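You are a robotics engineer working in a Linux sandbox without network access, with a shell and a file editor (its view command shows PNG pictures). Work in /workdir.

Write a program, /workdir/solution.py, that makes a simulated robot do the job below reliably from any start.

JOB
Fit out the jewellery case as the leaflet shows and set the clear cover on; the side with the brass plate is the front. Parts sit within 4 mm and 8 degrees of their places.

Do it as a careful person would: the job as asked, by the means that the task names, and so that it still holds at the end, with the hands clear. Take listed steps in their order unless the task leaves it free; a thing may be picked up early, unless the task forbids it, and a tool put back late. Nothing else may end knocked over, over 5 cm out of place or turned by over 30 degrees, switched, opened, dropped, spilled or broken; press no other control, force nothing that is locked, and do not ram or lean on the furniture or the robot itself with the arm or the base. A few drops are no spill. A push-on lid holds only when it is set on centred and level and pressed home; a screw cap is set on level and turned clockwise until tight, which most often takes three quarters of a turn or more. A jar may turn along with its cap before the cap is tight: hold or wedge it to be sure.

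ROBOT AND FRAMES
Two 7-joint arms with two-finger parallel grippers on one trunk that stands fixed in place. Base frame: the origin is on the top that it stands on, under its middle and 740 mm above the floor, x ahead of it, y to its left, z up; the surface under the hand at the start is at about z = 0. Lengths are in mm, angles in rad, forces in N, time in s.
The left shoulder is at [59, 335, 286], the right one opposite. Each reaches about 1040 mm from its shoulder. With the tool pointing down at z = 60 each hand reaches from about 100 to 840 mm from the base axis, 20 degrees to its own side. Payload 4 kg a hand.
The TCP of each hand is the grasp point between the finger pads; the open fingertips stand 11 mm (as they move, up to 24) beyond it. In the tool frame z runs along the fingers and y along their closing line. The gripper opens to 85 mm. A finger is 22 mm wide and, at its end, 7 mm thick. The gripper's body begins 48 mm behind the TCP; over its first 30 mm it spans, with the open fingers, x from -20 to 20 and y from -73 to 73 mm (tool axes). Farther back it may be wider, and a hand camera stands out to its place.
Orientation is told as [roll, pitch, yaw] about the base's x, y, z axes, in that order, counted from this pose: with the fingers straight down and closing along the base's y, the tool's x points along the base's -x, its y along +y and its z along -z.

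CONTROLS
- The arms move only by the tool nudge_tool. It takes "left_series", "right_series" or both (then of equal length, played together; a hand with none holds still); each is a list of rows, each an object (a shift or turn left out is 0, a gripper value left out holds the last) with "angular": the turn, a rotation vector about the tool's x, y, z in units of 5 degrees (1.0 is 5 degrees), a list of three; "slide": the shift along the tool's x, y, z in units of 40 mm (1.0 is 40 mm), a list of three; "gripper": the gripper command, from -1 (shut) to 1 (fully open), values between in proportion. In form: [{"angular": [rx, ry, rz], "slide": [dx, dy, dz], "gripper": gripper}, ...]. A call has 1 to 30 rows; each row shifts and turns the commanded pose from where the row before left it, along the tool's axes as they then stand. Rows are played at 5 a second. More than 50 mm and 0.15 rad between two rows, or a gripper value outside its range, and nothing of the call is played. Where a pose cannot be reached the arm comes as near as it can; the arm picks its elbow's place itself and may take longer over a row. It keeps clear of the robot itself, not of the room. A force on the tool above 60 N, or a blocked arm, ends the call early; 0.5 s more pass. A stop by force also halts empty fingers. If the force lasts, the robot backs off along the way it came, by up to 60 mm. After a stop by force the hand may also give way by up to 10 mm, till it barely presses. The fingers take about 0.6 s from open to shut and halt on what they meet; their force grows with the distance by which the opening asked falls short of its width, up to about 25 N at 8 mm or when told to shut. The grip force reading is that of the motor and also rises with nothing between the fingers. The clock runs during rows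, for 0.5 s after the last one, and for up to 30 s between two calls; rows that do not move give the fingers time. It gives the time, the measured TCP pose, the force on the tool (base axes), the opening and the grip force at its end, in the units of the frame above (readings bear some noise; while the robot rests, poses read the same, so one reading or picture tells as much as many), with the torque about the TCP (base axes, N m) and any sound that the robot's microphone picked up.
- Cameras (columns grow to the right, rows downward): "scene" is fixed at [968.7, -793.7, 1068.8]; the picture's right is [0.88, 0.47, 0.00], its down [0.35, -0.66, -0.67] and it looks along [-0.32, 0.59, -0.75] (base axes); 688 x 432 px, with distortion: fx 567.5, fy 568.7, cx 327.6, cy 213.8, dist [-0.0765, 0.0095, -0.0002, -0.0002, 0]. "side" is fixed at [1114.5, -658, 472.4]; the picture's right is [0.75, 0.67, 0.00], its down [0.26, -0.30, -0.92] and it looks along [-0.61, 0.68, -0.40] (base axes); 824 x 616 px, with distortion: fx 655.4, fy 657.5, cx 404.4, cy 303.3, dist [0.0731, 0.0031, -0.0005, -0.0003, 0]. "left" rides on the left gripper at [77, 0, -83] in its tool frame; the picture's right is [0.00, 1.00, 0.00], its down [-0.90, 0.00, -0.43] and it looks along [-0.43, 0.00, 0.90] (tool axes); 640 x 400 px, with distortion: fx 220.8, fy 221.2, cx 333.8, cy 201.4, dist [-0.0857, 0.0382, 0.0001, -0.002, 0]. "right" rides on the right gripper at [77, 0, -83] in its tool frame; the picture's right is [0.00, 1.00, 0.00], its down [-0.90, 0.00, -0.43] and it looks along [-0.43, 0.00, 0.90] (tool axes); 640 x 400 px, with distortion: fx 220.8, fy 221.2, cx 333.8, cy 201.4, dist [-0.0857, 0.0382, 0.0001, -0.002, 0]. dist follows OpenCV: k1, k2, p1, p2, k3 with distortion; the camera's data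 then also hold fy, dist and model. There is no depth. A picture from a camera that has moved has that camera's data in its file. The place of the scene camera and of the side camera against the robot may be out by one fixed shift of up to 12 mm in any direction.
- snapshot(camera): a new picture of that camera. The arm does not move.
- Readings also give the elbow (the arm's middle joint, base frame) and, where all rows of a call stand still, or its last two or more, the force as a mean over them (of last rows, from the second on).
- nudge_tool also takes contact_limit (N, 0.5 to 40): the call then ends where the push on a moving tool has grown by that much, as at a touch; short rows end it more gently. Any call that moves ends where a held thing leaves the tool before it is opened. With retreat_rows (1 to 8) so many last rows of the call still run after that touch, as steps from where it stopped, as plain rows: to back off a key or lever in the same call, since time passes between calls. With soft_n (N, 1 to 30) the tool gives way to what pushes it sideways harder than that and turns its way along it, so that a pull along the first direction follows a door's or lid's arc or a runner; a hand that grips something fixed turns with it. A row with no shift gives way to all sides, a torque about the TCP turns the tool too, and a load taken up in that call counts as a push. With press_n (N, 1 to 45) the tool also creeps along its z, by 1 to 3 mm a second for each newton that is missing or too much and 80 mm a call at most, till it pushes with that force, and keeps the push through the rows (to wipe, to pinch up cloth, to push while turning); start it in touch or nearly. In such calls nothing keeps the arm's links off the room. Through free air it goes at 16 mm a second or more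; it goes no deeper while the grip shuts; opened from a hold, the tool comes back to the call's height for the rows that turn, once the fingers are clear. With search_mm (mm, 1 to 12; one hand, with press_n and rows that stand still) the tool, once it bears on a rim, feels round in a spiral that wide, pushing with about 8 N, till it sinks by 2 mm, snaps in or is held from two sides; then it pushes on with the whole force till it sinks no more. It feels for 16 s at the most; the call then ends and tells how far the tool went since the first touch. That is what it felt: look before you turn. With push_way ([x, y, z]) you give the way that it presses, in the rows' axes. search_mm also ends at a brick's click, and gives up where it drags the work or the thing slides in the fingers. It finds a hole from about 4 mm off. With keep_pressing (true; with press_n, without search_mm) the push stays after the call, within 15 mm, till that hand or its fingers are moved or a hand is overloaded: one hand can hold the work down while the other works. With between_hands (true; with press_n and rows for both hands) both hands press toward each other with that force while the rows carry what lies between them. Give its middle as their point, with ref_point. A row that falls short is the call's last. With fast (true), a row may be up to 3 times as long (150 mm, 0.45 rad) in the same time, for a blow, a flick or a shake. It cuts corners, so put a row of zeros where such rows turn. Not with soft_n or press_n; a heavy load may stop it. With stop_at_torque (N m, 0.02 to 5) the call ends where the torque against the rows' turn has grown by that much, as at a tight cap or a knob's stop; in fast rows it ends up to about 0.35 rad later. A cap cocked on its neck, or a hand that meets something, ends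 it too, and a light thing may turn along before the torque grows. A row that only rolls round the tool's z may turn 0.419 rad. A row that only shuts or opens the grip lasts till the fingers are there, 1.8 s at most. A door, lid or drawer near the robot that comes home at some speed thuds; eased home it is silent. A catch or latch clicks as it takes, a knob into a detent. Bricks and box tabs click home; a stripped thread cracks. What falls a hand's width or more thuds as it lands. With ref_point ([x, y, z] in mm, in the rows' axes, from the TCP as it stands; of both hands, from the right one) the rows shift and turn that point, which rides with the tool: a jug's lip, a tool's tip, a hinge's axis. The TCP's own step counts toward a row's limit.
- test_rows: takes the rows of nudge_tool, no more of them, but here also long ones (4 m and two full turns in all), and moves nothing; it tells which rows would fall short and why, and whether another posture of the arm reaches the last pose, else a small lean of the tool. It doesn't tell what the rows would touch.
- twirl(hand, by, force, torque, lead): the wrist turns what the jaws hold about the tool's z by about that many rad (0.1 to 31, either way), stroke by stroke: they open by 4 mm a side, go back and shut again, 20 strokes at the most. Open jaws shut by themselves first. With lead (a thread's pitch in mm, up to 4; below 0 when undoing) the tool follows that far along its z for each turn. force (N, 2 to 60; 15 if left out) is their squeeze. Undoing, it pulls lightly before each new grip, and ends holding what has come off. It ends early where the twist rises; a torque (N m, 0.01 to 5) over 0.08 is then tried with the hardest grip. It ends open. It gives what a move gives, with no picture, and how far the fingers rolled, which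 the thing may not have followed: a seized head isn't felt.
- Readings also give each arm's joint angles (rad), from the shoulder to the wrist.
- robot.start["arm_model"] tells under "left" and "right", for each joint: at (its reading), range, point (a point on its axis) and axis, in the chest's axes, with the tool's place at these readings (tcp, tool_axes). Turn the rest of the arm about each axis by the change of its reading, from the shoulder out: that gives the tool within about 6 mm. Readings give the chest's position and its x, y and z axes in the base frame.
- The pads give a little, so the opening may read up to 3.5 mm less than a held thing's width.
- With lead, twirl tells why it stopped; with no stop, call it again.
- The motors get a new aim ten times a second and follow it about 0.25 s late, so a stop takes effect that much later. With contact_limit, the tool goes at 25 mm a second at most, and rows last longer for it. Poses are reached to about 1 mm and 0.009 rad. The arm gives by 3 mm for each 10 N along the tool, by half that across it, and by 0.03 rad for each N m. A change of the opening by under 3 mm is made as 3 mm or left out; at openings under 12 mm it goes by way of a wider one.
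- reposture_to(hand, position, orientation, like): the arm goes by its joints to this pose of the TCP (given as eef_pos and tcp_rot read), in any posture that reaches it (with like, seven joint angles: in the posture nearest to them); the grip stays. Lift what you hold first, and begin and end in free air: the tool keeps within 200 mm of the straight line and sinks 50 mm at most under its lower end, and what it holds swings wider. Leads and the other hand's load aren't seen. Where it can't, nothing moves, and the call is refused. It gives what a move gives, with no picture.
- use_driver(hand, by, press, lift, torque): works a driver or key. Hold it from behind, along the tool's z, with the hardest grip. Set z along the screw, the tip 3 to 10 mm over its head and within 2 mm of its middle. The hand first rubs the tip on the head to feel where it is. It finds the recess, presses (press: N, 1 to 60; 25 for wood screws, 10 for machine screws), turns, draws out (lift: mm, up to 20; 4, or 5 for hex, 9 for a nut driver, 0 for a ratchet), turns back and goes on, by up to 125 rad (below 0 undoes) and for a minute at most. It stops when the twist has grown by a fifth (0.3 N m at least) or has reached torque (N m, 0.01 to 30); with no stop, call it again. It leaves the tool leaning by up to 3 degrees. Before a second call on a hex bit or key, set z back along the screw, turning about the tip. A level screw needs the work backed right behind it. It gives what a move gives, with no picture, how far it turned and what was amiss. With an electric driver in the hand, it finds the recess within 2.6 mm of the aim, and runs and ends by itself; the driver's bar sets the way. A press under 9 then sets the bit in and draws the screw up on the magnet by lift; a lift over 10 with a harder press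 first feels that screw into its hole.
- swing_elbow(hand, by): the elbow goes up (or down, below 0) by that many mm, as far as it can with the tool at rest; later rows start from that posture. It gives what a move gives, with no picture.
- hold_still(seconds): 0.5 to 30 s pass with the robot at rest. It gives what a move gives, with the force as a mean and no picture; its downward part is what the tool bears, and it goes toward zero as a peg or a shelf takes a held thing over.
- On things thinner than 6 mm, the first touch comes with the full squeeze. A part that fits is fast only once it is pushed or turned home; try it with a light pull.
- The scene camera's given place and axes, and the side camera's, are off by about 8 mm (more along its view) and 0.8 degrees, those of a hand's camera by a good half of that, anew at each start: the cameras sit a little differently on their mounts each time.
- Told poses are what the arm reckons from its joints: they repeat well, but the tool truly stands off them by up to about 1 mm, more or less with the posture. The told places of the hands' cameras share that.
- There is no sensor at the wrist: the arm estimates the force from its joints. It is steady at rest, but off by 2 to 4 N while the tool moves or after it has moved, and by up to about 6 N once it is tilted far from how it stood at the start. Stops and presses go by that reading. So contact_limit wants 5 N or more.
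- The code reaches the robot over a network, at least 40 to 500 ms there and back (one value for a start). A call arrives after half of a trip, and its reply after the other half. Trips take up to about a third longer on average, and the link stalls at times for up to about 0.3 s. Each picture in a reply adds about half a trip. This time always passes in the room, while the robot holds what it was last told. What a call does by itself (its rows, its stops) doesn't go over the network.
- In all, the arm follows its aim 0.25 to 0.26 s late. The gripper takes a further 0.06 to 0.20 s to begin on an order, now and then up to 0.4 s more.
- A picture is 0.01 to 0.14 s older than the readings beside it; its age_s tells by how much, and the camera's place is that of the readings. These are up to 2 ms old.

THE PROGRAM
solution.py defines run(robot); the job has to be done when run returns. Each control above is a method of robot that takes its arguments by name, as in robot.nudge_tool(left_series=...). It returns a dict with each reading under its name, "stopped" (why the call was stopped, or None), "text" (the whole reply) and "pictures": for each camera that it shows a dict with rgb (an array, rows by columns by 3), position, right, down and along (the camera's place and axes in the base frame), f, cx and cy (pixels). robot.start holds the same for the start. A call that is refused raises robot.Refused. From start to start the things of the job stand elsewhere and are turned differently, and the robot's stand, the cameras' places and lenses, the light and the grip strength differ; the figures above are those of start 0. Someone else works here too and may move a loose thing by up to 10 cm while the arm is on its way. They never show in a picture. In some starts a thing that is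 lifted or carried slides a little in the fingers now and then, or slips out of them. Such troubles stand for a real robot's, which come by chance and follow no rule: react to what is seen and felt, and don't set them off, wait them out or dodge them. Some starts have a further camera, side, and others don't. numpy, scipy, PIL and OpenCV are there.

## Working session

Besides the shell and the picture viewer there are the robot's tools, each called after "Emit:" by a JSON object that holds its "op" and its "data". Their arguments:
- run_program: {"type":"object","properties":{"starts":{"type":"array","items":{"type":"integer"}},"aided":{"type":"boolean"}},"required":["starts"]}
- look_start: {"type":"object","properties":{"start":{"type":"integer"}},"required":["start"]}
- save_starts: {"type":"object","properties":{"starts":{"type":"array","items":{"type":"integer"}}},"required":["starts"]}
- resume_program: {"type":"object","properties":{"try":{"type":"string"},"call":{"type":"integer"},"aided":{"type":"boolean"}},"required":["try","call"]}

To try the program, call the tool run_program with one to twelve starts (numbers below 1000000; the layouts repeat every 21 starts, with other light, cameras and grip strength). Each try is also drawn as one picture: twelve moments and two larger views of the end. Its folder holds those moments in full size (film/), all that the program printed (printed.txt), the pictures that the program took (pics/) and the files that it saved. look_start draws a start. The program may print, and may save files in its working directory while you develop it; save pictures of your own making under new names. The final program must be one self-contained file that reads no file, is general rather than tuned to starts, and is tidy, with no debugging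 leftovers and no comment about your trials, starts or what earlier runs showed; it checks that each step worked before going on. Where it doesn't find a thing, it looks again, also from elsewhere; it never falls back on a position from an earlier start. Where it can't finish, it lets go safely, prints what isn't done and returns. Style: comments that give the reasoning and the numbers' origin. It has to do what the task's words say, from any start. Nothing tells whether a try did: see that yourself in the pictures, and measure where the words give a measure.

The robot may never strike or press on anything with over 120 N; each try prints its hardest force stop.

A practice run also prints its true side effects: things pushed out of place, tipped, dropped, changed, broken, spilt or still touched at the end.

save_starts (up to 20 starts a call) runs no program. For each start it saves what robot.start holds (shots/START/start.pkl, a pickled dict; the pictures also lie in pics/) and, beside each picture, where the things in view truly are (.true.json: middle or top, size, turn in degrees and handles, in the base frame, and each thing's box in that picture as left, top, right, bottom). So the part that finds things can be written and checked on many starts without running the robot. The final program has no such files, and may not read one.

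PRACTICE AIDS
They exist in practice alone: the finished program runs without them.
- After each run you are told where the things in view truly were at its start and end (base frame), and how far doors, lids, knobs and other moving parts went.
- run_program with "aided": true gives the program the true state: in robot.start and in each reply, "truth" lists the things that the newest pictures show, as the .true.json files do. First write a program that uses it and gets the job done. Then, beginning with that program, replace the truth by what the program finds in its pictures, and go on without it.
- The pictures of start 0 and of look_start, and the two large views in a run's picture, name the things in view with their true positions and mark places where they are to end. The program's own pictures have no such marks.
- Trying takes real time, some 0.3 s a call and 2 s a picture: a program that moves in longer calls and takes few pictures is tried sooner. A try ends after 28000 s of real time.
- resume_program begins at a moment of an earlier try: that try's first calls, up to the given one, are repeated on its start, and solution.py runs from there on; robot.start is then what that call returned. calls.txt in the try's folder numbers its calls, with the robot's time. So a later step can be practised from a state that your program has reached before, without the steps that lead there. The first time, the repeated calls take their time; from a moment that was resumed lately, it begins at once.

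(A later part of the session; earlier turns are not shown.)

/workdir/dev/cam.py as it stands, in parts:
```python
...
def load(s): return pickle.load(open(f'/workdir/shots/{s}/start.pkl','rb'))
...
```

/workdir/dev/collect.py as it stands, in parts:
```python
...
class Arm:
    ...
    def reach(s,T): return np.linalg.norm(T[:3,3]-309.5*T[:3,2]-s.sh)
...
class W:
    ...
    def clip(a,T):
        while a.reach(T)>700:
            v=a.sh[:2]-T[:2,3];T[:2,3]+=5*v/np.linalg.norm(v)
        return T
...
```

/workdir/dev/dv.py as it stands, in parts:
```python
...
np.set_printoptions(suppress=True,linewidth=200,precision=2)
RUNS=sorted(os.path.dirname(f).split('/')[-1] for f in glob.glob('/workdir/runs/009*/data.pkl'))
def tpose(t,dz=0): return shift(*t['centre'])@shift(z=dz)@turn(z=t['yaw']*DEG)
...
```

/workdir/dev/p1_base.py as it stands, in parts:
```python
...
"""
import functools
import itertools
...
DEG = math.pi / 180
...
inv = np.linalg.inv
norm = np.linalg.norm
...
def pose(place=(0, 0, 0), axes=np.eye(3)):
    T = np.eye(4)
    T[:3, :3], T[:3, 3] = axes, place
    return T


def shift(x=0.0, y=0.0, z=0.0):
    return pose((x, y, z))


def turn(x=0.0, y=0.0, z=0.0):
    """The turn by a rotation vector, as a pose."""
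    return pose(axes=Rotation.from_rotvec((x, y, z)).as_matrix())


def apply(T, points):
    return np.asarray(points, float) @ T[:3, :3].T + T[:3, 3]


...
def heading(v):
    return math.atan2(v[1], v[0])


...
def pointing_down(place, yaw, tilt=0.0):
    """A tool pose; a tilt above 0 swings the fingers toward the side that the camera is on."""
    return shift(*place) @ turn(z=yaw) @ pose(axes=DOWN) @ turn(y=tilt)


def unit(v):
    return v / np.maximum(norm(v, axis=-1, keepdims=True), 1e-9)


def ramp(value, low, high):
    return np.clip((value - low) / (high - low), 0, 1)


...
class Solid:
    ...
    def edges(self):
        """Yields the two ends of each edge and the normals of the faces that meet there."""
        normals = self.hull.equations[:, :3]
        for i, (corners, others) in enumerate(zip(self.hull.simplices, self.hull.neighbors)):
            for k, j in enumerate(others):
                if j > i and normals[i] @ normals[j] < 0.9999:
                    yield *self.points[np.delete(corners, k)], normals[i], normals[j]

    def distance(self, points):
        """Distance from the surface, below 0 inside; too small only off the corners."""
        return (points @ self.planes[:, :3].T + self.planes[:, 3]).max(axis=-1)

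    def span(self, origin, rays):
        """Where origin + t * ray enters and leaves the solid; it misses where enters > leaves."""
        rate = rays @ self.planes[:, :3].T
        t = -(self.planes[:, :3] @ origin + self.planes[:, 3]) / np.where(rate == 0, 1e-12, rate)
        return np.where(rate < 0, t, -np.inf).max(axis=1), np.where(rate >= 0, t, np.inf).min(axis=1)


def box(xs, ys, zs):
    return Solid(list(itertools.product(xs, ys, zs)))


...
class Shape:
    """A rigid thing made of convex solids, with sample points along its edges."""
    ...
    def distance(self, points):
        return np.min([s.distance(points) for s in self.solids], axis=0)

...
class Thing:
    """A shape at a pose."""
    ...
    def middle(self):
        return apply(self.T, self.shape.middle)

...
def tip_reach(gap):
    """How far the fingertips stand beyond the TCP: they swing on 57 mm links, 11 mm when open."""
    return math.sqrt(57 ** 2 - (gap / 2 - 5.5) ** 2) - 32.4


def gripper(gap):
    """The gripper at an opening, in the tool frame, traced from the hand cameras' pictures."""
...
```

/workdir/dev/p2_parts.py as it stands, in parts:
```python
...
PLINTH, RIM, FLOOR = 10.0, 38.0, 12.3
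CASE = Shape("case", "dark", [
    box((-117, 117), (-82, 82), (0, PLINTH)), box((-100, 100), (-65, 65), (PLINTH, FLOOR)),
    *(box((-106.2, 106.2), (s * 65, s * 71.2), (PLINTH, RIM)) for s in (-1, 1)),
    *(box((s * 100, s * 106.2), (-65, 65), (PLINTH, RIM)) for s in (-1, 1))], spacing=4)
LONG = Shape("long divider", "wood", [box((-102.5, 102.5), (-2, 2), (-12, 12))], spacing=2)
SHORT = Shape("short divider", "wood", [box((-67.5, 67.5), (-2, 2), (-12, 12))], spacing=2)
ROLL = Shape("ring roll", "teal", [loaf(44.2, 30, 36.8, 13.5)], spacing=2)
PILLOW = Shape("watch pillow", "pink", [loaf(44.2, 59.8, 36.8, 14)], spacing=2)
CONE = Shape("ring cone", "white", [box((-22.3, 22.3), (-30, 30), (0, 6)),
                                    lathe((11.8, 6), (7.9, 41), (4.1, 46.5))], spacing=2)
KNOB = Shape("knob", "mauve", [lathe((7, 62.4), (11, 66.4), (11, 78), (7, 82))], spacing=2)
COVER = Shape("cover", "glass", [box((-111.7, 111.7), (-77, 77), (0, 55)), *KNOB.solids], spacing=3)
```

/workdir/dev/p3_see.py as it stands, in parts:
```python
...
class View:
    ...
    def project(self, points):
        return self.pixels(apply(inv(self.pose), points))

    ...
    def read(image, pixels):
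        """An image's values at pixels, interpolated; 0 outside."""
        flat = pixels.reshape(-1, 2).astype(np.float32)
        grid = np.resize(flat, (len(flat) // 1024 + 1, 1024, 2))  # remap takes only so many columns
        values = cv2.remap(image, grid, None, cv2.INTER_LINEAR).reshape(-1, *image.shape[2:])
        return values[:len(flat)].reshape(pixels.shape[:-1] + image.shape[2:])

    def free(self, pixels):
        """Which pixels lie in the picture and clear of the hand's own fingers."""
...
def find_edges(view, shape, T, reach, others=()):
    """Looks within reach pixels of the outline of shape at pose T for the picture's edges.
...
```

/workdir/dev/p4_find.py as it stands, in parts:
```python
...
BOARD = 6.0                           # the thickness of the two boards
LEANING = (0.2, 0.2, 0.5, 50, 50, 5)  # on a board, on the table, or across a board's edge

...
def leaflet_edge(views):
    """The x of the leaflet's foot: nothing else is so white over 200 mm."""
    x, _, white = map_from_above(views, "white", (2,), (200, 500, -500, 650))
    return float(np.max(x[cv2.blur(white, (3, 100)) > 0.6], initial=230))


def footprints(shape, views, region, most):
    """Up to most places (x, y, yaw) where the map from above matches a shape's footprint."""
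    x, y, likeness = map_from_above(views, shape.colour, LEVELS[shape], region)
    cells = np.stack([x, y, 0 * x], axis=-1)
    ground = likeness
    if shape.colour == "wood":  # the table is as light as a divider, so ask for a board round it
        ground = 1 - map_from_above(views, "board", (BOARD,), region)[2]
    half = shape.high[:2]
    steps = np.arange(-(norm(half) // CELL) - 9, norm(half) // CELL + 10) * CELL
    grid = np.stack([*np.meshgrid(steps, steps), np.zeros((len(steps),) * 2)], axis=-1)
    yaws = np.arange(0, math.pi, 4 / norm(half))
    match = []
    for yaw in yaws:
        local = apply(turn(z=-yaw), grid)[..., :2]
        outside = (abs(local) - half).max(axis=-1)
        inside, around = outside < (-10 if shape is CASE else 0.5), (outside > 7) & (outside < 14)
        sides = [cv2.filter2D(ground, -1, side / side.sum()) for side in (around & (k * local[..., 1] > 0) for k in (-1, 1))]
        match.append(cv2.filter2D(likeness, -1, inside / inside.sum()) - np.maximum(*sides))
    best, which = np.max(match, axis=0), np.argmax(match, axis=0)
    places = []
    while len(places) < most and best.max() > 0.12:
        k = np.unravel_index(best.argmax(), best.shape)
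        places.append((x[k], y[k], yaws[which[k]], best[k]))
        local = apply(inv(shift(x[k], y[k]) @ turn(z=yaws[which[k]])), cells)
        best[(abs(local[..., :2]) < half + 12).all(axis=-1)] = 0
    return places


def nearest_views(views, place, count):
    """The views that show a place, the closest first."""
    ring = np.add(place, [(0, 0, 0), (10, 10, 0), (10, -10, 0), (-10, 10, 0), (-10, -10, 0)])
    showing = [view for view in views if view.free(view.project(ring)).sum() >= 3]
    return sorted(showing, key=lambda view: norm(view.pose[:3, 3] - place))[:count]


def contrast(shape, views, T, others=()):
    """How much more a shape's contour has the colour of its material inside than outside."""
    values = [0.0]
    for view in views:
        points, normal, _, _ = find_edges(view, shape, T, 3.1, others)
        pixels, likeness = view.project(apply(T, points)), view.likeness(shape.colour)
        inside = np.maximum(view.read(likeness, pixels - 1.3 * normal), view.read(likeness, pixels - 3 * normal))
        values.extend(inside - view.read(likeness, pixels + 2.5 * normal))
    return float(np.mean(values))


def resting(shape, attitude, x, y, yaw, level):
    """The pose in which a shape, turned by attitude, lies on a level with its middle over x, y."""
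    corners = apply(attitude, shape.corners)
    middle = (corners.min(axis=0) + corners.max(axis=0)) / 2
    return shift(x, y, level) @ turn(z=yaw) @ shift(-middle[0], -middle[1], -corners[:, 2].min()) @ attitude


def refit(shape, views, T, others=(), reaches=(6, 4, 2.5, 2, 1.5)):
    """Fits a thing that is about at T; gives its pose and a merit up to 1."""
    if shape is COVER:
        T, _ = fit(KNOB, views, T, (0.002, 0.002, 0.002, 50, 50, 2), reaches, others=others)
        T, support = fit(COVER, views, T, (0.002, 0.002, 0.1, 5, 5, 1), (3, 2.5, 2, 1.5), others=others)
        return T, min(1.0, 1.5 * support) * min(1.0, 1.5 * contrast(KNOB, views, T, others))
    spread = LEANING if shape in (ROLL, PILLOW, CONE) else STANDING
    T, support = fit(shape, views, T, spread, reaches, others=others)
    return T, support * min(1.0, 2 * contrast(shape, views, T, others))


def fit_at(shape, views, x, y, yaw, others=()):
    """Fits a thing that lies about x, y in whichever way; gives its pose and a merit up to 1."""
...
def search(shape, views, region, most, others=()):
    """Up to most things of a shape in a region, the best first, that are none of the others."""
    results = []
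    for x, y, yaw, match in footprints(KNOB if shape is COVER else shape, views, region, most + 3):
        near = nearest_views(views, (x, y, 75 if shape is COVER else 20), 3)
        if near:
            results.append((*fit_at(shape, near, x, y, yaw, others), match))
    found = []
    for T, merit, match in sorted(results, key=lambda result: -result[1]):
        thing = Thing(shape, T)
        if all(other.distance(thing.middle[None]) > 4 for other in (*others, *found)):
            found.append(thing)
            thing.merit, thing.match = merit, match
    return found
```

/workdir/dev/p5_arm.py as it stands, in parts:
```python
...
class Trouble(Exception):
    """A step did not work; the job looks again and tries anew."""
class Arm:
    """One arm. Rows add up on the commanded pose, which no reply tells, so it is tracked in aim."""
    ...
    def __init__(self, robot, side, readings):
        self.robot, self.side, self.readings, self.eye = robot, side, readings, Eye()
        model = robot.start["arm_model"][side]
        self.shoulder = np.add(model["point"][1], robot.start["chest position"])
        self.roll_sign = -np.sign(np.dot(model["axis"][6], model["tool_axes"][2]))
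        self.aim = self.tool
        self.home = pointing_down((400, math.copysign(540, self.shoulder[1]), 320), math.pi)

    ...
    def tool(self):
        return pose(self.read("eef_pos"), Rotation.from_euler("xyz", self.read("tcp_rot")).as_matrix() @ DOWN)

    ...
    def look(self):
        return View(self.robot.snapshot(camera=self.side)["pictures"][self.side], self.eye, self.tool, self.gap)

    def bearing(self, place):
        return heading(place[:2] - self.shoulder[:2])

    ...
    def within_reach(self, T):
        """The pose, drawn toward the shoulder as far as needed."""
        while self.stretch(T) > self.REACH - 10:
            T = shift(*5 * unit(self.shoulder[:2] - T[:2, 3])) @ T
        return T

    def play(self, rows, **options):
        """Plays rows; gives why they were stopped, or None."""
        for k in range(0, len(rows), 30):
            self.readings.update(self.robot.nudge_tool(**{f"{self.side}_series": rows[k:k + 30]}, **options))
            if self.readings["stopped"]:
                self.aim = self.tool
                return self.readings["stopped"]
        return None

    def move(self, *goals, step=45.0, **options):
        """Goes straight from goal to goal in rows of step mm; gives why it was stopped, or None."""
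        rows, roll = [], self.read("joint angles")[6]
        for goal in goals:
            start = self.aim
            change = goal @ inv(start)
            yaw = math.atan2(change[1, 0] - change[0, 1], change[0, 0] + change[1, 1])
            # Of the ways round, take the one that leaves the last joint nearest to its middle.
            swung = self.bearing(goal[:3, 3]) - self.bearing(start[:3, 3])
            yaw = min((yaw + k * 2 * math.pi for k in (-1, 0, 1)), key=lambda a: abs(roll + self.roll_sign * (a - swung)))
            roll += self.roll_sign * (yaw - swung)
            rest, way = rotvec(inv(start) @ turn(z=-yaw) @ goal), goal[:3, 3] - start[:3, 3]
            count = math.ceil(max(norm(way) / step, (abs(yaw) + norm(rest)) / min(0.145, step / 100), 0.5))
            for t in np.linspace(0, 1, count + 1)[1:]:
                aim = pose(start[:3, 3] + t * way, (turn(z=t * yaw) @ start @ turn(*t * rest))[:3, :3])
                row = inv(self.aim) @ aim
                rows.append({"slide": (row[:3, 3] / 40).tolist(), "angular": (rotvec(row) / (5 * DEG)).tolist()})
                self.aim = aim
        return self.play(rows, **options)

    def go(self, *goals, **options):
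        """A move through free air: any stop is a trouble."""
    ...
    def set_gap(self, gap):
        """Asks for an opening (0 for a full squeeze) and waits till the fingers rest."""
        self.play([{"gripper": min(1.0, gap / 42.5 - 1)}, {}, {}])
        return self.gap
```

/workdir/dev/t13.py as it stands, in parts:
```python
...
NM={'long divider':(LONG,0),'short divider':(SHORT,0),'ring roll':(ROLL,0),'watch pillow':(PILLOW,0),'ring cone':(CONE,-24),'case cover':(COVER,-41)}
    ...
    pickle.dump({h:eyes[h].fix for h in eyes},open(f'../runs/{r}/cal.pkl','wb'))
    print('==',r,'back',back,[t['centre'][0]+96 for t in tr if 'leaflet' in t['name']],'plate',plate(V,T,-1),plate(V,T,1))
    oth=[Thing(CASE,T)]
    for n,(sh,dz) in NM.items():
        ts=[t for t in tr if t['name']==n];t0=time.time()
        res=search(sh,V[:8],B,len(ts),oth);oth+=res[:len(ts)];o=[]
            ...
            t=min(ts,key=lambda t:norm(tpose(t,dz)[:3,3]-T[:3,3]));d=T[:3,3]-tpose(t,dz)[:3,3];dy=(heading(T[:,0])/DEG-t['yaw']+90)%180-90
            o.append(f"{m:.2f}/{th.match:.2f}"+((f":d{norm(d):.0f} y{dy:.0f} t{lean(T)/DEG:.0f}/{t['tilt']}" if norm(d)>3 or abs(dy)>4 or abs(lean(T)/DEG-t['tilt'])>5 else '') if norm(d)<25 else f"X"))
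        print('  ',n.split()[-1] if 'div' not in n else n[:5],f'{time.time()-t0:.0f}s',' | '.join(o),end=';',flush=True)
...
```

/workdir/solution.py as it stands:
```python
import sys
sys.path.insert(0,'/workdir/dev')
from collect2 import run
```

```bash
cd /workdir/dev && python3 - <<'E'
s=open('p4_find.py').read()
s=s.replace('''        sides = [cv2.filter2D(ground, -1, side / side.sum()) for side in (around & (k * local[..., 1] > 0) for k in (-1, 1))]
        match.append(cv2.filter2D(likeness, -1, inside / inside.sum()) - np.maximum(*sides))
''','''        quarters = [around & (local * signs > 0).all(axis=-1) for signs in itertools.product((-1, 1), repeat=2)]
        match.append(cv2.filter2D(likeness, -1, inside / inside.sum())
                     - np.max([cv2.filter2D(ground, -1, quarter / quarter.sum()) for quarter in quarters], axis=0))
''').replace("best.max() > 0.12","best.max() > 0.05")
open('p4_find.py','w').write(s)
s=open('t13.py').read()
s=s.replace('else f"X"','else f"X{T[:2,3].round()}"').replace("for n,(sh,dz) in NM.items():","for n,(sh,dz) in NM.items():\n        if sh in(ROLL,PILLOW): continue").replace("in res:\n            T,m","in res[:len(ts)+1]:\n            T,m").replace("print('==',r,'back'","(r,'back'")
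open('t13.py','w').write(s)
E
export OMP_NUM_THREADS=1; (python3 t13.py 0 > /tmp/a.txt &  python3 t13.py 1 > /tmp/b.txt; wait); cat /tmp/a.txt /tmp/b.txt
```

```text
   long  4s 0.79/0.40 | 0.79/0.28X[630. 430.];   short 2s 0.97/0.54 | 0.96/0.50 | 0.69/0.47 | 0.10/0.10X[367.  15.];   cone 2s 0.90/0.61 | 0.40/0.17X[356.  51.];   cover 2s 1.00/0.48 | 0.30/0.37X[632. 506.];
   long  4s 0.71/0.32:d3 y0 t0/0 | 0.57/0.30X[619. 471.];   short 3s 0.98/0.49 | 0.96/0.49 | 0.82/0.48 | 0.02/0.10X[376. -43.];   cone 2s 0.88/0.66 | 0.73/0.25X[765. 712.];   cover 3s 1.00/0.49 | 0.23/0.35X[692. 519.];
   long  4s 0.78/0.40 | 0.47/0.35X[578. 481.];   short 3s 0.95/0.56 | 0.94/0.50 | 0.60/0.48 | 0.09/0.14X[ 346. -208.];   cone 2s 0.76/0.69 | 0.44/0.44X[349.  61.];   cover 3s 1.00/0.46 | 0.16/0.24X[637. 513.];
   long  4s 0.79/0.29X[630. 280.] | 0.72/0.40;   short 2s 0.87/0.52 | 0.73/0.61 | 0.69/0.33X[445. 231.] | 0.33/0.23X[387. 397.];   cone 2s 0.91/0.64 | 0.37/0.21X[354.  61.];   cover 3s 0.96/0.41 | 0.18/0.21X[559. 308.];
   long  5s 0.93/0.33 | 0.40/0.24X[508. 130.];   short 3s 0.76/0.47:d4 y-0 t0/0 | 0.73/0.44:d5 y0 t0/0 | 0.72/0.49:d4 y-1 t0/0 | 0.02/0.13X[ 315. -292.];   cone 2s 0.91/0.75 | 0.51/0.24X[301. 139.];   cover 4s 1.00/0.51 | 0.22/0.30X[313. 123.];
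   long  4s 0.83/0.44 | 0.82/0.28X[630. 430.];   short 3s 0.98/0.50 | 0.93/0.59 | 0.90/0.48 | 0.25/0.13X[509. 480.];   cone 2s 0.88/0.66 | 0.35/0.16X[355. 434.];   cover 3s 1.00/0.43 | 0.23/0.35X[705. 583.];
   long  4s 0.78/0.29X[629. 429.] | 0.73/0.33:d4 y1 t0/0;   short 2s 0.92/0.55 | 0.87/0.45 | 0.69/0.23X[442. 500.] | 0.07/0.11X[421.  17.];   cone 2s 0.92/0.55 | 0.41/0.15X[355. 140.];   cover 3s 1.00/0.49 | 0.18/0.17X[ 419. -240.];
   long  5s 0.86/0.15 | 0.45/0.30X[459. 232.];   short 3s 0.80/0.48 | 0.73/0.47 | 0.69/0.49 | 0.06/0.22X[ 271. -211.];   cone 3s 0.87/0.76:d3 y-1 t1/0 | 0.29/0.17X[ 523. -356.];   cover 4s 1.00/0.51 | 0.36/0.34X[562. 303.];
   long  4s 0.86/0.35X[630. 480.] | 0.72/0.28X[630. 379.];   short 2s 0.95/0.53 | 0.71/0.47:d4 y-1 t0/0 | 0.67/0.40X[445. 432.] | 0.22/0.18X[399. 589.];   cone 2s 0.92/0.60 | 0.18/0.15X[693.  30.];   cover 3s 1.00/0.45 | 0.32/0.38X[559. 522.];
   long  5s 0.68/0.37 | 0.40/0.28X[576. 430.];   short 3s 0.98/0.55 | 0.97/0.50 | 0.79/0.45 | 0.16/0.15X[399. 585.];   cone 2s 0.91/0.67 | 0.20/0.18X[ 757. -190.];   cover 3s 1.00/0.48 | 0.13/0.37X[558. 524.];
```

```bash
cd /workdir/dev && python3 - <<'E'
s=open('p4_find.py').read()
a=s.index('def contrast(');b=s.index('def resting(')
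s=s[:a]+'''def contrast(shape, views, T, others=()):
    """How much more a shape's contour has its material's colour inside than outside.

    The worst quarter of its length counts, so that a short divider can't pass for the long one.
    """
    values, quarters = [], []
    for view in views:
        points, normal, _, _ = find_edges(view, shape, T, 3.1, others)
        pixels, likeness = view.project(apply(T, points)), view.likeness(shape.colour)
        inside = np.maximum(view.read(likeness, pixels - 1.3 * normal), view.read(likeness, pixels - 3 * normal))
        values.extend(inside - view.read(likeness, pixels + 2.5 * normal))
        quarters.extend(np.digitize(points[:, 0], np.array([-0.5, 0, 0.5]) * shape.high[0]))
    values, quarters = np.array(values), np.array(quarters)
    return min((values[quarters == k].mean() for k in range(4) if (quarters == k).sum() > 4), default=0.0)


'''+s[b:]
s=s.replace("min(1.0, 2 * contrast(shape","ramp(contrast(shape").replace("ramp(contrast(shape, views, T, others))","ramp(contrast(shape, views, T, others), 0, 0.4)").replace("min(1.0, 1.5 * contrast(KNOB, views, T, others))","ramp(contrast(KNOB, views, T, others), 0, 0.4)")
open('p4_find.py','w').write(s)
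s=open('t13.py').read()
s=s.replace("if sh in(ROLL,PILLOW): continue","pass").replace("/{th.match:.2f}","").replace("X{T[:2,3].round()}","X")
open('t13.py','w').write(s)
E
export OMP_NUM_THREADS=1; (python3 t13.py 0 > /tmp/a.txt &  python3 t13.py 1 > /tmp/b.txt; wait); cat /tmp/a.txt /tmp/b.txt
```

```text
   long  4s 0.79 | 0.26X;   short 3s 0.97 | 0.96 | 0.69 | 0.08X;   roll 2s 0.93 | 0.90 | 0.89 | 0.89:d2 y0 t5/0;   pillow 4s 0.94 | 0.89 | 0.05X;   cone 2s 0.90 | 0.32X;   cover 2s 1.00 | 0.33X;
   long  4s 0.71:d3 y0 t0/0 | 0.27X;   short 2s 0.98 | 0.96 | 0.82 | 0.00X;   roll 3s 0.95 | 0.93 | 0.87 | 0.81 | 0.06X;   pillow 3s 0.92:d3 y0 t1/0 | 0.84 | 0.02X;   cone 1s 0.88 | 0.88X;   cover 3s 1.00 | 0.21X;
   long  4s 0.78 | 0.13X;   short 2s 0.95 | 0.90 | 0.60 | 0.03X;   roll 4s 0.85 | 0.80:d2 y3 t5/0 | 0.79 | 0.74 | 0.03X;   pillow 3s 0.84 | 0.77 | 0.01X;   cone 2s 0.76 | 0.14X;   cover 3s 1.00 | 0.10X;
   long  4s 0.72 | 0.21X;   short 2s 0.93 | 0.73 | 0.64 | 0.20X;   roll 2s 0.87 | 0.86 | 0.85 | 0.80;   pillow 2s 0.92 | 0.85 | 0.00X;   cone 2s 0.91 | 0.20X;   cover 3s 1.00 | 0.20X;
   long  4s 0.93 | 0.00X;   short 3s 0.75:d4 y-0 t0/0 | 0.73:d5 y0 t0/0 | 0.72:d4 y-1 t0/0 | 0.00X;   roll 3s 0.98 | 0.94 | 0.84 | 0.82 | 0.07X;   pillow 4s 0.90 | 0.89 | 0.04X;   cone 2s 0.91 | 0.41X;   cover 3s 1.00 | 0.02X;
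   long  4s 0.83 | 0.28X;   short 3s 0.98 | 0.93 | 0.90 | 0.00X;   roll 2s 0.90 | 0.90 | 0.89 | 0.87 | 0.02X;   pillow 3s 0.86:d4 y-0 t15/9 | 0.73:d9 y-1 t14/0 | 0.01X;   cone 2s 0.88 | 0.16X;   cover 3s 1.00 | 0.19X;
   long  4s 0.73:d4 y1 t0/0 | 0.23X;   short 2s 0.95 | 0.92 | 0.87 | 0.01X;   roll 2s 0.97 | 0.94 | 0.92 | 0.85 | 0.06X;   pillow 3s 0.95 | 0.75 | 0.01X;   cone 2s 0.92 | 0.31X;   cover 3s 1.00 | 0.22X;
   long  5s 0.86 | 0.08X;   short 3s 0.80 | 0.71 | 0.69 | 0.00X;   roll 4s 0.91 | 0.90 | 0.89 | 0.87 | 0.08X;   pillow 3s 0.96 | 0.72:d3 y2 t11/0 | 0.03X;   cone 3s 0.90:d3 y-1 t1/0 | 0.31X;   cover 4s 1.00 | 0.00X;
   long  4s 0.66 | 0.04X;   short 2s 0.99 | 0.95 | 0.71:d4 y-1 t0/0 | 0.00X;   roll 3s 0.92 | 0.85 | 0.82 | 0.79 | 0.52X;   pillow 4s 0.90:d3 y-0 t1/0 | 0.85 | 0.05X;   cone 2s 0.92 | 0.11X;   cover 3s 1.00 | 0.13X;
   long  4s 0.68 | 0.19X;   short 2s 0.98 | 0.97 | 0.79 | 0.00X;   roll 2s 0.89 | 0.88 | 0.88 | 0.70:d3 y-3 t4/0;   pillow 4s 0.83 | 0.79:d10 y1 t14/0 | 0.06X;   cone 2s 0.91 | 0.12X;   cover 3s 1.00 | 0.18X;
```

```bash
cd /workdir/dev && python3 - <<'E'
s=open('p4_find.py').read()
a=s.index('    results = []\n    for x, y, yaw, match in')
s=s[:a]+'''    results = []
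    for x, y, yaw, match in footprints(KNOB if shape is COVER else shape, views, region, most + 3):
        near = nearest_views(views, (x, y, 75 if shape is COVER else 20), 3)
        if near:
            T, merit = fit_at(shape, near, x, y, yaw, others)
            if merit > FOUND:
                results.append((merit + 0.5 * match, Thing(shape, T)))
    found = []
    for _, thing in sorted(results, key=lambda result: -result[0]):
        if all(other.distance(thing.middle[None]) > 4 for other in (*others, *found)):
            found.append(thing)
    return found[:most]
'''
s=s.replace("LEANING =","FOUND = 0.45                          # real things fit with merits over 0.6, look-alikes under 0.4\nLEANING =")
open('p4_find.py','w').write(s)
s=open('p2_parts.py').read()
s=s.replace('''LONG = Shape("long divider", "wood", [box((-102.5, 102.5), (-2, 2), (-12, 12))], spacing=2)
''','''LONG = Shape("long divider", "wood", [box((-102.5, 102.5), (-2, 2), (-12, 0)), *(
    box(xs, (-2, 2), (0, 12)) for xs in ((-102.5, -53.5), (-48.5, -2.5), (2.5, 48.5), (53.5, 102.5)))], spacing=2)
''')
s+='''
# The leaflet's steps in their order: each part with its seat in the case's frame. Dividers at
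# x = 0 and +-51 and at y = 0 leave cells of 47 x 63 mm inside the lining.
STEPS = [(LONG, shift(0, 0, FLOOR + 12)),
         *((SHORT, shift(x, 0, FLOOR + 12) @ turn(z=math.pi / 2)) for x in (0, -51, 51)),
         *((ROLL, shift(x, y, FLOOR + 18.4)) for x in (-25.5, 76.5) for y in (-49.5, -18.3)),
         (CONE, shift(-76.5, -33.5, FLOOR)),
         *((PILLOW, shift(x, 33.5, FLOOR + 18.4)) for x in (-76.5, 25.5)),
         (COVER, shift(0, 0, PLINTH))]
'''
open('p2_parts.py','w').write(s)
E
cat > p6_grips.py <<'E'


# -------------------------------------------------------------------------------------- grips

class Grip:
    """A way to hold a shape: the tool's pose in the shape's frame, and the width between the pads."""

    def __init__(self, closing, approach, tips, width, cost=0.0, seats=False):
        self.T = pose(tips - tip_reach(width) * approach, np.stack([np.cross(closing, approach), closing, approach], 1))
        self.width, self.cost, self.seats = width, cost, seats  # seats: fit to put the part in the case


@functools.lru_cache(None)
def grips(shape):
    x, y, z = axes = np.eye(3)
    if shape in (LONG, SHORT):
        # By the top half, between two crossings, with one end about under the camera.
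        ahead = 25.5 if shape is LONG else -20.0
        return [Grip(s * y, -z, (-s * ahead, 0, -1), 4, seats=True) for s in (-1, 1)]
    if shape in (CONE, COVER):
        tips, width = ((0, 0, 22), 19) if shape is CONE else ((0, 0, 62), 22)
        return [Grip(turn(z=yaw)[:3, 0], turn(z=yaw)[:3, :3] @ turn(x=tilt)[:3, :3] @ -z, tips, width, k % 2, True)
                for k, yaw in enumerate(np.arange(8) * math.pi / 4) for tilt in np.arange(-20, 21, 10) * DEG]
    found = []
    for k, sign, angle, depth in itertools.product(range(3), (-1, 1), np.arange(36) * 10 * DEG, (11.5, 22)):
        approach = turn(*angle * axes[k])[:3, :3] @ axes[k - 1]
        surface = -shape.solids[0].span(np.zeros(3), -approach[None])[1] * approach
        # Seated, only the top 11 mm of a roll or pillow stand over the rim, so only they can be held.
        seats = k == 0 and depth < 12 and approach[2] < -0.93
        found.append(Grip(sign * axes[k], approach, surface + depth * approach, 2 * shape.high[k],
                          k + (depth < 12 and not seats), seats))
    return found


@functools.lru_cache(None)
def hand_points(gap):
    """Points over the gripper, its camera and the wrist, in the tool's frame."""
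    solids = [*gripper(gap), box((38, 98), (-25, 25), (-125, -68)), box((-45, 45), (-45, 45), (-350, -170))]
    return np.vstack([np.linspace(a, b, 2 + int(norm(b - a) / 5)) for solid in solids for a, b, _, _ in solid.edges()])


def way_in(T):
    """The way that the open fingers come down round a part: as plumb as their planes allow."""
    return unit(np.array([0, 0, -1]) + T[2, 1] * T[:3, 1])


def strain(arm, T):
    """How awkward a tool pose is for an arm; infinite where it is out of reach."""
    tilt, twist = math.acos(np.clip(-T[2, 2], -1, 1)), arm.twist(T)
    stretch = max(arm.stretch(T), arm.stretch(shift(z=50) @ T))
    inward = T[:2, 2] @ unit(arm.shoulder[:2] - T[:2, 3])
    if stretch > arm.REACH or twist > 115 * DEG or tilt > 66 * DEG or abs(T[2, 1]) > 0.35 or not -0.72 < inward < 0.45:
        return math.inf
    return tilt / (8 * DEG) + (twist / (90 * DEG)) ** 2 + 1.5 * ramp(stretch, 660, arm.REACH)
E
cat > p7_job.py <<'E'


# ------------------------------------------------------------------------------------ the job

Move = collections.namedtuple("Move", "arm grip opening goal")  # goal: where the part goes, as a pose
HALF_TURN = turn(z=math.pi)                                     # every part looks the same after it


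class Job:
    def __init__(self, robot):
        readings = dict(robot.start)
        self.left, self.right = self.arms = [Arm(robot, side, readings) for side in ("left", "right")]
        self.case = None
        self.back = 230.0  # the x of the leaflet's foot
        self.loose = []    # the parts that are still to go in
        self.seated = []   # (shape, pose in the case's frame) of those that are in

    def things(self, *but):
        """All that is known to be on the bench."""
        inside = [Thing(shape, self.case.T @ T) for shape, T in self.seated]
        return [thing for thing in (self.case, *inside, *self.loose) if thing not in but]

    # ---- getting about

    def clear(self, T, gap, things, margin=2.5):
        """Whether the hand can come down to the pose T, at that opening, and touch nothing."""
        points = apply(T, hand_points(round(gap)))
        x, _, z = points.T
        # The leaflet rises at 62 degrees to 265 mm; the baskets beside it are 86 high and 150 deep.
        if (z < np.clip(1.9 * (self.back + 12 - x), BOARD + 1.5, 280)).any():
            return False
        if ((hand_points(round(gap))[:, 2] < -66) & (x < self.back + 150) & (z < 92)).any():
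            return False
        points = np.vstack([points[z < 95 - up] - up * way_in(T) for up in (0, 10, 25, 45)])
        for thing in things:
            near = points[norm(points - thing.middle, axis=1) < thing.shape.radius + margin]
            if len(near) and thing.distance(near).min() < margin:
                return False
        return True

    def travel(self, arm, goal, load=None):
        """Goes up, over and down to goal. load is the held part, with its pose in the tool's frame."""
        for other in self.arms:
            if other is not arm and norm(other.aim[:3, 3] - other.home[:3, 3]) > 5:
                other.go(other.at_height(other.aim, 320), other.home)
        points = hand_points(round(arm.gap))
        points = points[points[:, 2] > -130]
        if load:
            points = np.vstack([points, apply(load.T, load.shape.corners)])
        hang = max(-(points @ T[2, :3]).min() for T in (arm.aim, goal))
        start, end = arm.aim[:3, 3] * (1, 1, 0), goal[:3, 3] * (1, 1, 0)
        radius = norm(apply(load.T, load.shape.corners)[:, :2], axis=1).max() + 15 if load else 60
        way, top = unit(end - start), RIM
        for thing in self.things():
            outline = apply(thing.T, thing.shape.points)
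            aside = outline * (1, 1, 0) - start
            aside -= np.outer(np.clip(aside @ way, 0, norm(end - start)), way)
            top = outline[norm(aside, axis=1) < radius, 2].max(initial=top)
        height = max(top + 12 + hang, arm.aim[2, 3], goal[2, 3])
        up = arm.at_height(arm.aim, height)
        out = shift(x=max(0, self.back + radius + 15 - up[0, 3]) if load else 0) @ up  # to turn clear of the leaflet
        arm.go(up, out, arm.at_height(goal, height), goal)

    # ---- finding the case and the parts

    def survey(self):
        """Pictures of the whole bench, from higher than the leaflet."""
        views = []
        for arm in self.arms:
            arm.set_gap(85)
        for arm, inner, outer in ((self.right, -40, -310), (self.left, 180, 450)):
            arm.go(arm.at_height(arm.aim, 310))
            for x, y in ((430, inner), (590, inner), (590, outer), (430, outer)):
                arm.go(arm.within_reach(pointing_down((x, y, 310), math.pi)))
                views.append(arm.look())
            arm.go(arm.home)
        return views

    def circle_case(self, arm):
        """Pictures of the case from above, turned three ways, and from outside its long sides."""
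        T = self.case.T
        out = arm.bearing(T[:3, 3])
        places = [(twist * DEG, T[:2, 3], z, 0) for twist, z in ((70, 130), (180, 170), (290, 130))]
        for normal in (T[:2, 1], -T[:2, 1]):
            if normal[0] > -0.5:  # the side toward the robot is too close to the leaflet
                twist = np.clip((heading(normal) - out + math.pi) % (2 * math.pi), 70 * DEG, 290 * DEG)
                places.append((twist, T[:2, 3] + 190 * normal, 130, 77))  # the camera is 77 mm off the TCP
        views = []
        for twist, place, z, back in sorted(places, key=lambda entry: entry[0]):
            self.travel(arm, arm.within_reach(pointing_down((*place, z), out + twist) @ shift(x=-back)))
            views.append(arm.look())
        return views

    def brass(self, views, side):
        """How much yellower and lighter the plinth's side is over the plate's 60 mm than beside it.

        It comes to under 0.15 at the back and over 0.45 at the front; None if no view shows it.
        """
        x, z = np.meshgrid(np.arange(-60, 61, 3), (3.5, 5, 6.5))
        face = apply(self.case.T, np.stack([x, 0 * x + 82.5 * side, z], axis=-1))
        results = []
        for view in views:
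            way, pixels = apply(inv(self.case.T), view.pose[:3, 3]) - (0, 82 * side, 5), view.project(face)
            if 8 * view.focal[0] * side * way[1] / (way @ way) > 2 and view.free(pixels).mean() > 0.9:
                logs = np.log(view.read(view.rgb, pixels) + 6)
                gold = 2 * logs[..., 1] - logs[..., 2]
                results.append(np.median(gold[abs(x) < 26]) - np.median(gold[abs(x) > 34]))
        return np.median(results) if results else None

    def get_bearings(self):
        """Finds the case and its front, how the cameras sit on their mounts, and all the parts."""
        views = self.survey()
        self.back = leaflet_edge(views)
        x, y, yaw, _ = footprints(CASE, views, self.bench, 1)[0]
        self.case = Thing(CASE, shift(x, y) @ turn(z=yaw))
        close = []
        for arm in (self.right, self.left):
            close += self.circle_case(arm)
            own = [view for view in views + close if view.eye is arm.eye]
            self.case.T, support = fit(CASE, own, self.case.T, (0.003, 0.003, 0.5, 50, 50, 0.7),
                                       (20, 14, 10, 6, 4, 2.5, 2, 1.5, 1.5), eye=arm.eye)
            arm.eye.doubt = 1.5
            note("calibrated", arm.side, support, arm.eye.fix, self.case.T)  # dev
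        gold = [self.brass(close, side) for side in (-1, 1)]
        note("gold", gold, "back", self.back)  # dev
        if np.argmax([0.3 if value is None else value for value in gold]):
            self.case.T = self.case.T @ HALF_TURN
        self.take_stock(views)

    @property
    def bench(self):
        return self.back, 800, -560, 700

    def take_stock(self, views):
        """Searches the bench for all parts that aren't in the case yet."""
        self.loose = []
        for shape, count in collections.Counter(shape for shape, _ in STEPS[len(self.seated):]).items():
            self.loose += search(shape, views, self.bench, count, self.things())
        for thing in self.loose: note("found", thing.shape.name, thing.T)  # dev

    def inspect(self, arm, thing, T):
        """Measures a part from close by, the hand turned as in the pose T; follows it if it was moved."""
        arm.set_gap(85)
        top = apply(thing.T, thing.shape.corners)[:, 2].max()
        over = pointing_down((*T[:2, 3], top + 65), heading(T[:3, 1]) - math.pi / 2)
        views = []
        for back in (60, 0):
            self.travel(arm, arm.within_reach(over @ shift(x=-back)))
            views.append(arm.look())
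        others = self.things(thing)
        T, merit = refit(thing.shape, views, thing.T, others, (12, 8, 6, 4, 2.5, 2, 1.5))
        note("inspect", thing.shape.name, T, merit, "was", thing.T)  # dev
        if merit < 0.75:
            T, merit = max((T, merit), fit_at(thing.shape, views, *apply(T, thing.shape.middle)[:2], heading(T[:, 0]), others),
                           key=lambda result: result[1])
            note("  again", T, merit)  # dev
        show(views, [(thing.shape, T)], others)  # dev
        if merit < FOUND:
            raise Trouble(f"the {thing.shape.name} is not where it was")
        thing.T = T

    # ---- planning

    def openings(self, grip, T, things):
        """The wider of two openings with which the hand is clear at T, or None."""
        return next((grip.width + spare for spare in (18, 9) if self.clear(T, grip.width + spare, things)), None)

    def direct(self, thing, seat):
        """The easiest move that takes a part straight to its seat, or None."""
        options = []
        for arm, grip in itertools.product(self.arms, grips(thing.shape)):
            cost = grip.cost + strain(arm, thing.T @ grip.T) if grip.seats else math.inf
            for goal in (seat, seat @ HALF_TURN) if cost < math.inf else ():
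                options.append((cost + strain(arm, self.case.T @ goal @ grip.T), arm, grip, goal))
        things = self.things(thing)
        for cost, arm, grip, goal in sorted(options, key=lambda option: option[0]):
            opening = cost < math.inf and self.openings(grip, thing.T @ grip.T, things)
            if opening:
                return cost, Move(arm, grip, opening, goal)
        return math.inf, None

    # ---- handling

    def pick(self, thing, move):
        """Grips a part and lifts it; gives it with its pose in the tool's and in the camera's frame."""
        arm, grip, shape = move.arm, move.grip, thing.shape
        T = thing.T @ grip.T
        self.travel(arm, shift(*-45 * way_in(T)) @ T)
        arm.set_gap(move.opening)
        arm.go(T, step=5, contact_limit=12)
        gap = arm.set_gap(0)
        note("gripped", shape.name, gap, arm.read("grasp_force"), "aim", T, "tool", arm.tool, arm.read("ft_force"))  # dev
        if not max(0.7, grip.width - 5) < gap < grip.width + 3:
            raise Trouble(f"the fingers did not close on the {shape.name}")
        view = arm.look()
        T, support = fit(shape, [view], thing.T, (0.005, 0.003, 0.05, 1, 3, 0.1), (6, 4, 2.5, 2, 1.5),
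                         view.tool[:3, :3], self.things(thing))
        note("  in hand", support, "moved", inv(thing.T) @ T, "vs ideal", inv(view.tool @ inv(grip.T)) @ T)  # dev
        show([view], [(shape, T)], self.things(thing))  # dev
        self.loose.remove(thing)
        return Thing(shape, inv(view.tool) @ T), inv(view.pose) @ T

    def line_up(self, arm, load, seen, target):
        """Brings the held part to target, a pose in the case's frame, by what one picture shows of both."""
        shape = load.shape
        self.travel(arm, self.case.T @ target @ inv(load.T), load)
        for _ in range(5):
            view = arm.look()
            part = Thing(shape, view.pose @ seen)
            T, support = fit(CASE, [view], self.case.T, STANDING, (8, 5, 3, 2, 1.5), others=[part, *self.things(self.case)])
            note("  case", support, inv(self.case.T) @ T)  # dev
            self.case.T = T
            axes = view.tool[:3, :3]
            loose, s2 = fit(shape, [view], part.T, (0.02, 0.1, 0.05, 5, 2, 5), (6, 4, 2.5, 2, 1.5), axes)
            part.T, support = fit(shape, [view], part.T, (0.002, 0.002, 0.02, 2, 2, 0.05), (3, 2, 1.5), axes)
            note("  held", support, inv(view.pose @ seen) @ part.T, "loose", s2, inv(view.pose @ seen) @ loose)  # dev
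            show([view], [(shape, part.T), (CASE, self.case.T)], [part, *self.things(self.case)])  # dev
            change = self.case.T @ target @ inv(part.T)
            points = apply(part.T, shape.corners)
            miss = abs(apply(change, points) - points)[:, :2].max()
            note("  miss", miss, inv(self.case.T @ target) @ part.T, "tool-aim", inv(arm.aim) @ arm.tool)  # dev
            if miss < 0.45:
                break
            # Aims closer than 1 mm and 0.009 rad to the last are not followed, so go by a way round.
            goal = change @ arm.aim
            arm.go(shift(z=4) @ goal @ turn(z=0.03), goal)
        return part

    def insert(self, move, load, seen):
        arm, shape = move.arm, load.shape
        top = max([RIM] + [apply(T, other.corners)[:, 2].max() for other, T in self.seated if shape is COVER])
        rise = top + 7 - apply(move.goal, shape.corners)[:, 2].min()
        if shape is ROLL or shape is PILLOW or shape is CONE:
            rise += 12
        part = self.line_up(arm, load, seen, shift(z=rise) @ move.goal)
        down = part.T[2, 3] - (self.case.T @ move.goal)[2, 3]
        start = arm.tool[2, 3]
        stopped = arm.move(shift(z=-down - 0.0) @ arm.aim, step=2, contact_limit=8)
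        short = down - (start - arm.tool[2, 3])
        note("  inserted", stopped, "short by", short, arm.read("ft_force"))  # dev
        show([arm.look()], [(shape, self.case.T @ move.goal), (CASE, self.case.T)], [])  # dev
        arm.set_gap(move.grip.width + 12)
        arm.go(shift(z=70) @ arm.aim)
        arm.set_gap(85)
        view = arm.look()
        self.case.T, support = fit(CASE, [view], self.case.T, STANDING, (8, 5, 3, 2, 1.5), others=self.things(self.case))
        T, merit = refit(shape, [view], self.case.T @ move.goal, self.things())
        note("  after", merit, inv(self.case.T @ move.goal) @ T)  # dev
        show([view], [(shape, T), (CASE, self.case.T)], self.things(self.case))  # dev
        self.seated.append((shape, move.goal))

    def fit_part(self, shape, seat):
        plans = [(*self.direct(thing, seat), thing) for thing in self.loose if thing.shape is shape]
        _, move, thing = min(plans, key=lambda plan: plan[0])
        self.inspect(move.arm, thing, thing.T @ move.grip.T)
        _, move = self.direct(thing, seat)
        self.insert(move, *self.pick(thing, move))


def run(robot):
    job = Job(robot)
    job.get_bearings()
    for shape, seat in STEPS:
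        note("====", shape.name, seat)  # dev
        job.fit_part(shape, seat)
E
python3 - <<'E'
s=open('/workdir/dev/p5_arm.py').read()
s=s.replace('''    def play(self''','''    def at_height(self, T, z):
        return T if abs(z - T[2, 3]) < 1 else self.within_reach(shift(z=z - T[2, 3]) @ T)

    def play(self''').replace("while self.stretch(T) > self.REACH - 10:","while self.stretch(T) > self.REACH:")
s=s.replace('''        self.play([{"gripper": min(1.0, gap / 42.5 - 1)}, {}, {}])
''','''        if gap != self.asked:
            self.play([{"gripper": min(1.0, gap / 42.5 - 1)}, {}, {}])
            self.asked = gap
''').replace("        self.aim = self.tool\n        self.home","        self.aim, self.asked = self.tool, None\n        self.home")
s=s.replace('''            count = math.ceil(max(norm(way) / step, (abs(yaw) + norm(rest)) / min(0.145, step / 100), 0.5))''','''            count = math.ceil(max(norm(way) / step, (abs(yaw) + norm(rest)) / min(0.145, step / 100)) - 1e-6)''')
s=s.replace('''            if self.readings["stopped"]:
''','''            if self.readings["stopped"]:
                note("STOP", self.readings["text"][:400])  # dev
''')
open('/workdir/dev/p5_arm.py','w').write(s)
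s=open('/workdir/dev/p1_base.py').read().replace('import functools','import collections\nimport functools');open('/workdir/dev/p1_base.py','w').write(s)
E
rm p6_job.py
cat > devhooks.py <<'E'


# ---- dev hooks
import time, pickle, os, traceback
_log=[None];_n=[0];_t0=time.time();_calls=[0];_pics=[]
def _fmt(a):
    if isinstance(a,np.ndarray) and a.shape==(4,4): return '<%.1f %.1f %.1f|%.1f %.1f %.1f>'%(*a[:3,3],*Rotation.from_matrix(a[:3,:3]).as_euler('xyz',degrees=True))
    if isinstance(a,np.ndarray): return str(a.round(1))
    if isinstance(a,(float,np.floating)): return '%.2f'%a
    if isinstance(a,(list,tuple)): return '['+' '.join(map(_fmt,a))+']'
    return str(a)
def note(*a):
    if _log[0] is None: _log[0]=open('log.txt','w')
    _log[0].write('%d %ds '%(_calls[0],time.time()-_t0)+' '.join(map(_fmt,a))+'\n');_log[0].flush()
def show(views,items,others=()):
    for v in views:
        z=2;im=cv2.resize((255*(v.rgb/255)**.8)[:,:,::-1].astype(np.uint8),None,fx=z,fy=z,interpolation=cv2.INTER_CUBIC)
        for sh,T in items:
            P,n,off,st=find_edges(v,sh,T,2,[o for o in others if o.shape is not sh or norm(o.T-T)>3]);q=v.project(apply(T,P))
            for a,o,s in zip(q,off,st): cv2.circle(im,tuple(((a+.5)*z).astype(int).tolist()),1,(0,255,0) if s>5 and abs(o)<1 else (0,0,255),-1)
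        _n[0]+=1;cv2.imwrite('s%03d.jpg'%_n[0],im);note('    pic s%03d view %d'%(_n[0],getattr(v,'number',-1)))
_look=Arm.look
def _look2(self):
    v=_look(self);v.number=len(_pics)
    _pics.append(dict(rgb=v.rgb.astype(np.uint8),position=v.told[:3,3],right=v.told[:3,0],down=v.told[:3,1],along=v.told[:3,2],f=v.focal[0],fy=v.focal[1],cx=v.centre[0],cy=v.centre[1],dist=v.dist,tool=v.tool,gap=v.gap,hand=self.side,tag='',fix=self.eye.fix.copy(),truth=_truth[0]));return v
Arm.look=_look2
_run=run;_truth=[None]
def run(robot):
    class Rec:
        start=robot.start;Refused=robot.Refused
        def __getattr__(s,name):
            def f(**k):
                _calls[0]+=1;r=getattr(robot,name)(**k)
                if 'truth' in r: _truth[0]=r['truth']
                return r
            return f
    try: _run(Rec())
    except Exception as e:
        note(traceback.format_exc());print('CRASH',repr(e))
    finally:
        note('end');pickle.dump(dict(pics=_pics,truth=robot.start.get('truth')),open('data.pkl','wb'))
E
cat > build.py <<'E'
import glob,sys
s=''.join(open(f).read() for f in sorted(glob.glob('/workdir/dev/p[0-9]_*.py')))
if 'final' in sys.argv: s=''.join(l for l in s.splitlines(True) if not l.rstrip().endswith('# dev'))
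else: s+=open('/workdir/dev/devhooks.py').read()
compile(s,'solution.py','exec');open('/workdir/solution.py','w').write(s);print(len(s.splitlines()),'lines')
E
python3 build.py
```

```text
1037 lines
```

Emit:
{"op": "run_program", "data": {"starts": [2]}}

```text
start 2: the program ran to its end; ended at 73 s after 43 calls; force stops 0; side effects: none; picture: runs/010_start2/film.png
truly, at the start (base frame, mm): jewellery case middle [530.0, 8.0, 19.0], turned -179.0 degrees; long divider middle [344.0, 251.0, 18.0], turned 89.0 degrees; short divider middle [492.0, 163.0, 18.0], turned 179.0 degrees; short divider middle [493.0, 213.0, 18.0], turned 179.0 degrees; short divider middle [494.0, 263.0, 18.0], turned 179.0 degrees; ring roll middle [515.0, -391.0, 25.0], turned -163.0 degrees; ring roll middle [607.0, -348.0, 23.0], turned -160.0 degrees; ring roll middle [560.0, -254.0, 25.0], turned 90.0 degrees; ring roll middle [541.0, -170.0, 25.0], turned -119.0 degrees; watch pillow middle [533.0, 319.0, 25.0], turned 38.0 degrees; watch pillow middle [451.0, 334.0, 25.0], turned 89.0 degrees; ring cone middle [495.0, -285.0, 30.0], turned 180.0 degrees; case cover middle [382.0, -285.0, 47.0], turned 90.0 degrees; divider rack middle [449.0, 249.0, 8.0], turned 89.0 degrees; cover board middle [450.0, -285.0, 3.0], turned 90.0 degrees; case leaflet middle [177.0, 18.0, 133.0], turned 92.0 degrees
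truly, at the end (base frame, mm): jewellery case middle [530.0, 8.0, 19.0], turned -179.0 degrees; long divider middle [344.0, 251.0, 18.0], turned 89.0 degrees; short divider middle [492.0, 163.0, 18.0], turned 179.0 degrees; short divider middle [493.0, 213.0, 18.0], turned 179.0 degrees; short divider middle [494.0, 263.0, 18.0], turned 179.0 degrees; ring roll middle [515.0, -391.0, 25.0], turned -163.0 degrees; ring roll middle [607.0, -348.0, 23.0], turned -160.0 degrees; ring roll middle [560.0, -254.0, 25.0], turned 90.0 degrees; ring roll middle [541.0, -170.0, 25.0], turned -119.0 degrees; watch pillow middle [533.0, 319.0, 25.0], turned 38.0 degrees; watch pillow middle [451.0, 334.0, 25.0], turned 89.0 degrees; ring cone middle [495.0, -285.0, 30.0], turned 180.0 degrees; case cover middle [382.0, -285.0, 47.0], turned 90.0 degrees; divider rack middle [449.0, 249.0, 8.0], turned 89.0 degrees; purple t-shirt middle [275.0, -544.0, 40.0], its own corners (two of the hem, then the upper outer ends) [[279.0, -464.0, 6.0], [298.0, -539.0, 5.0], [177.0, -560.0, 5.0], [348.0, -483.0, 7.0]], the middle of its top edge [223.0, -634.0, 5.0], 17% lying open; returns basket middle [265.0, -535.0, 43.0], turned 180.0 degrees
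CRASH ValueError('min() iterable argument is empty')
```

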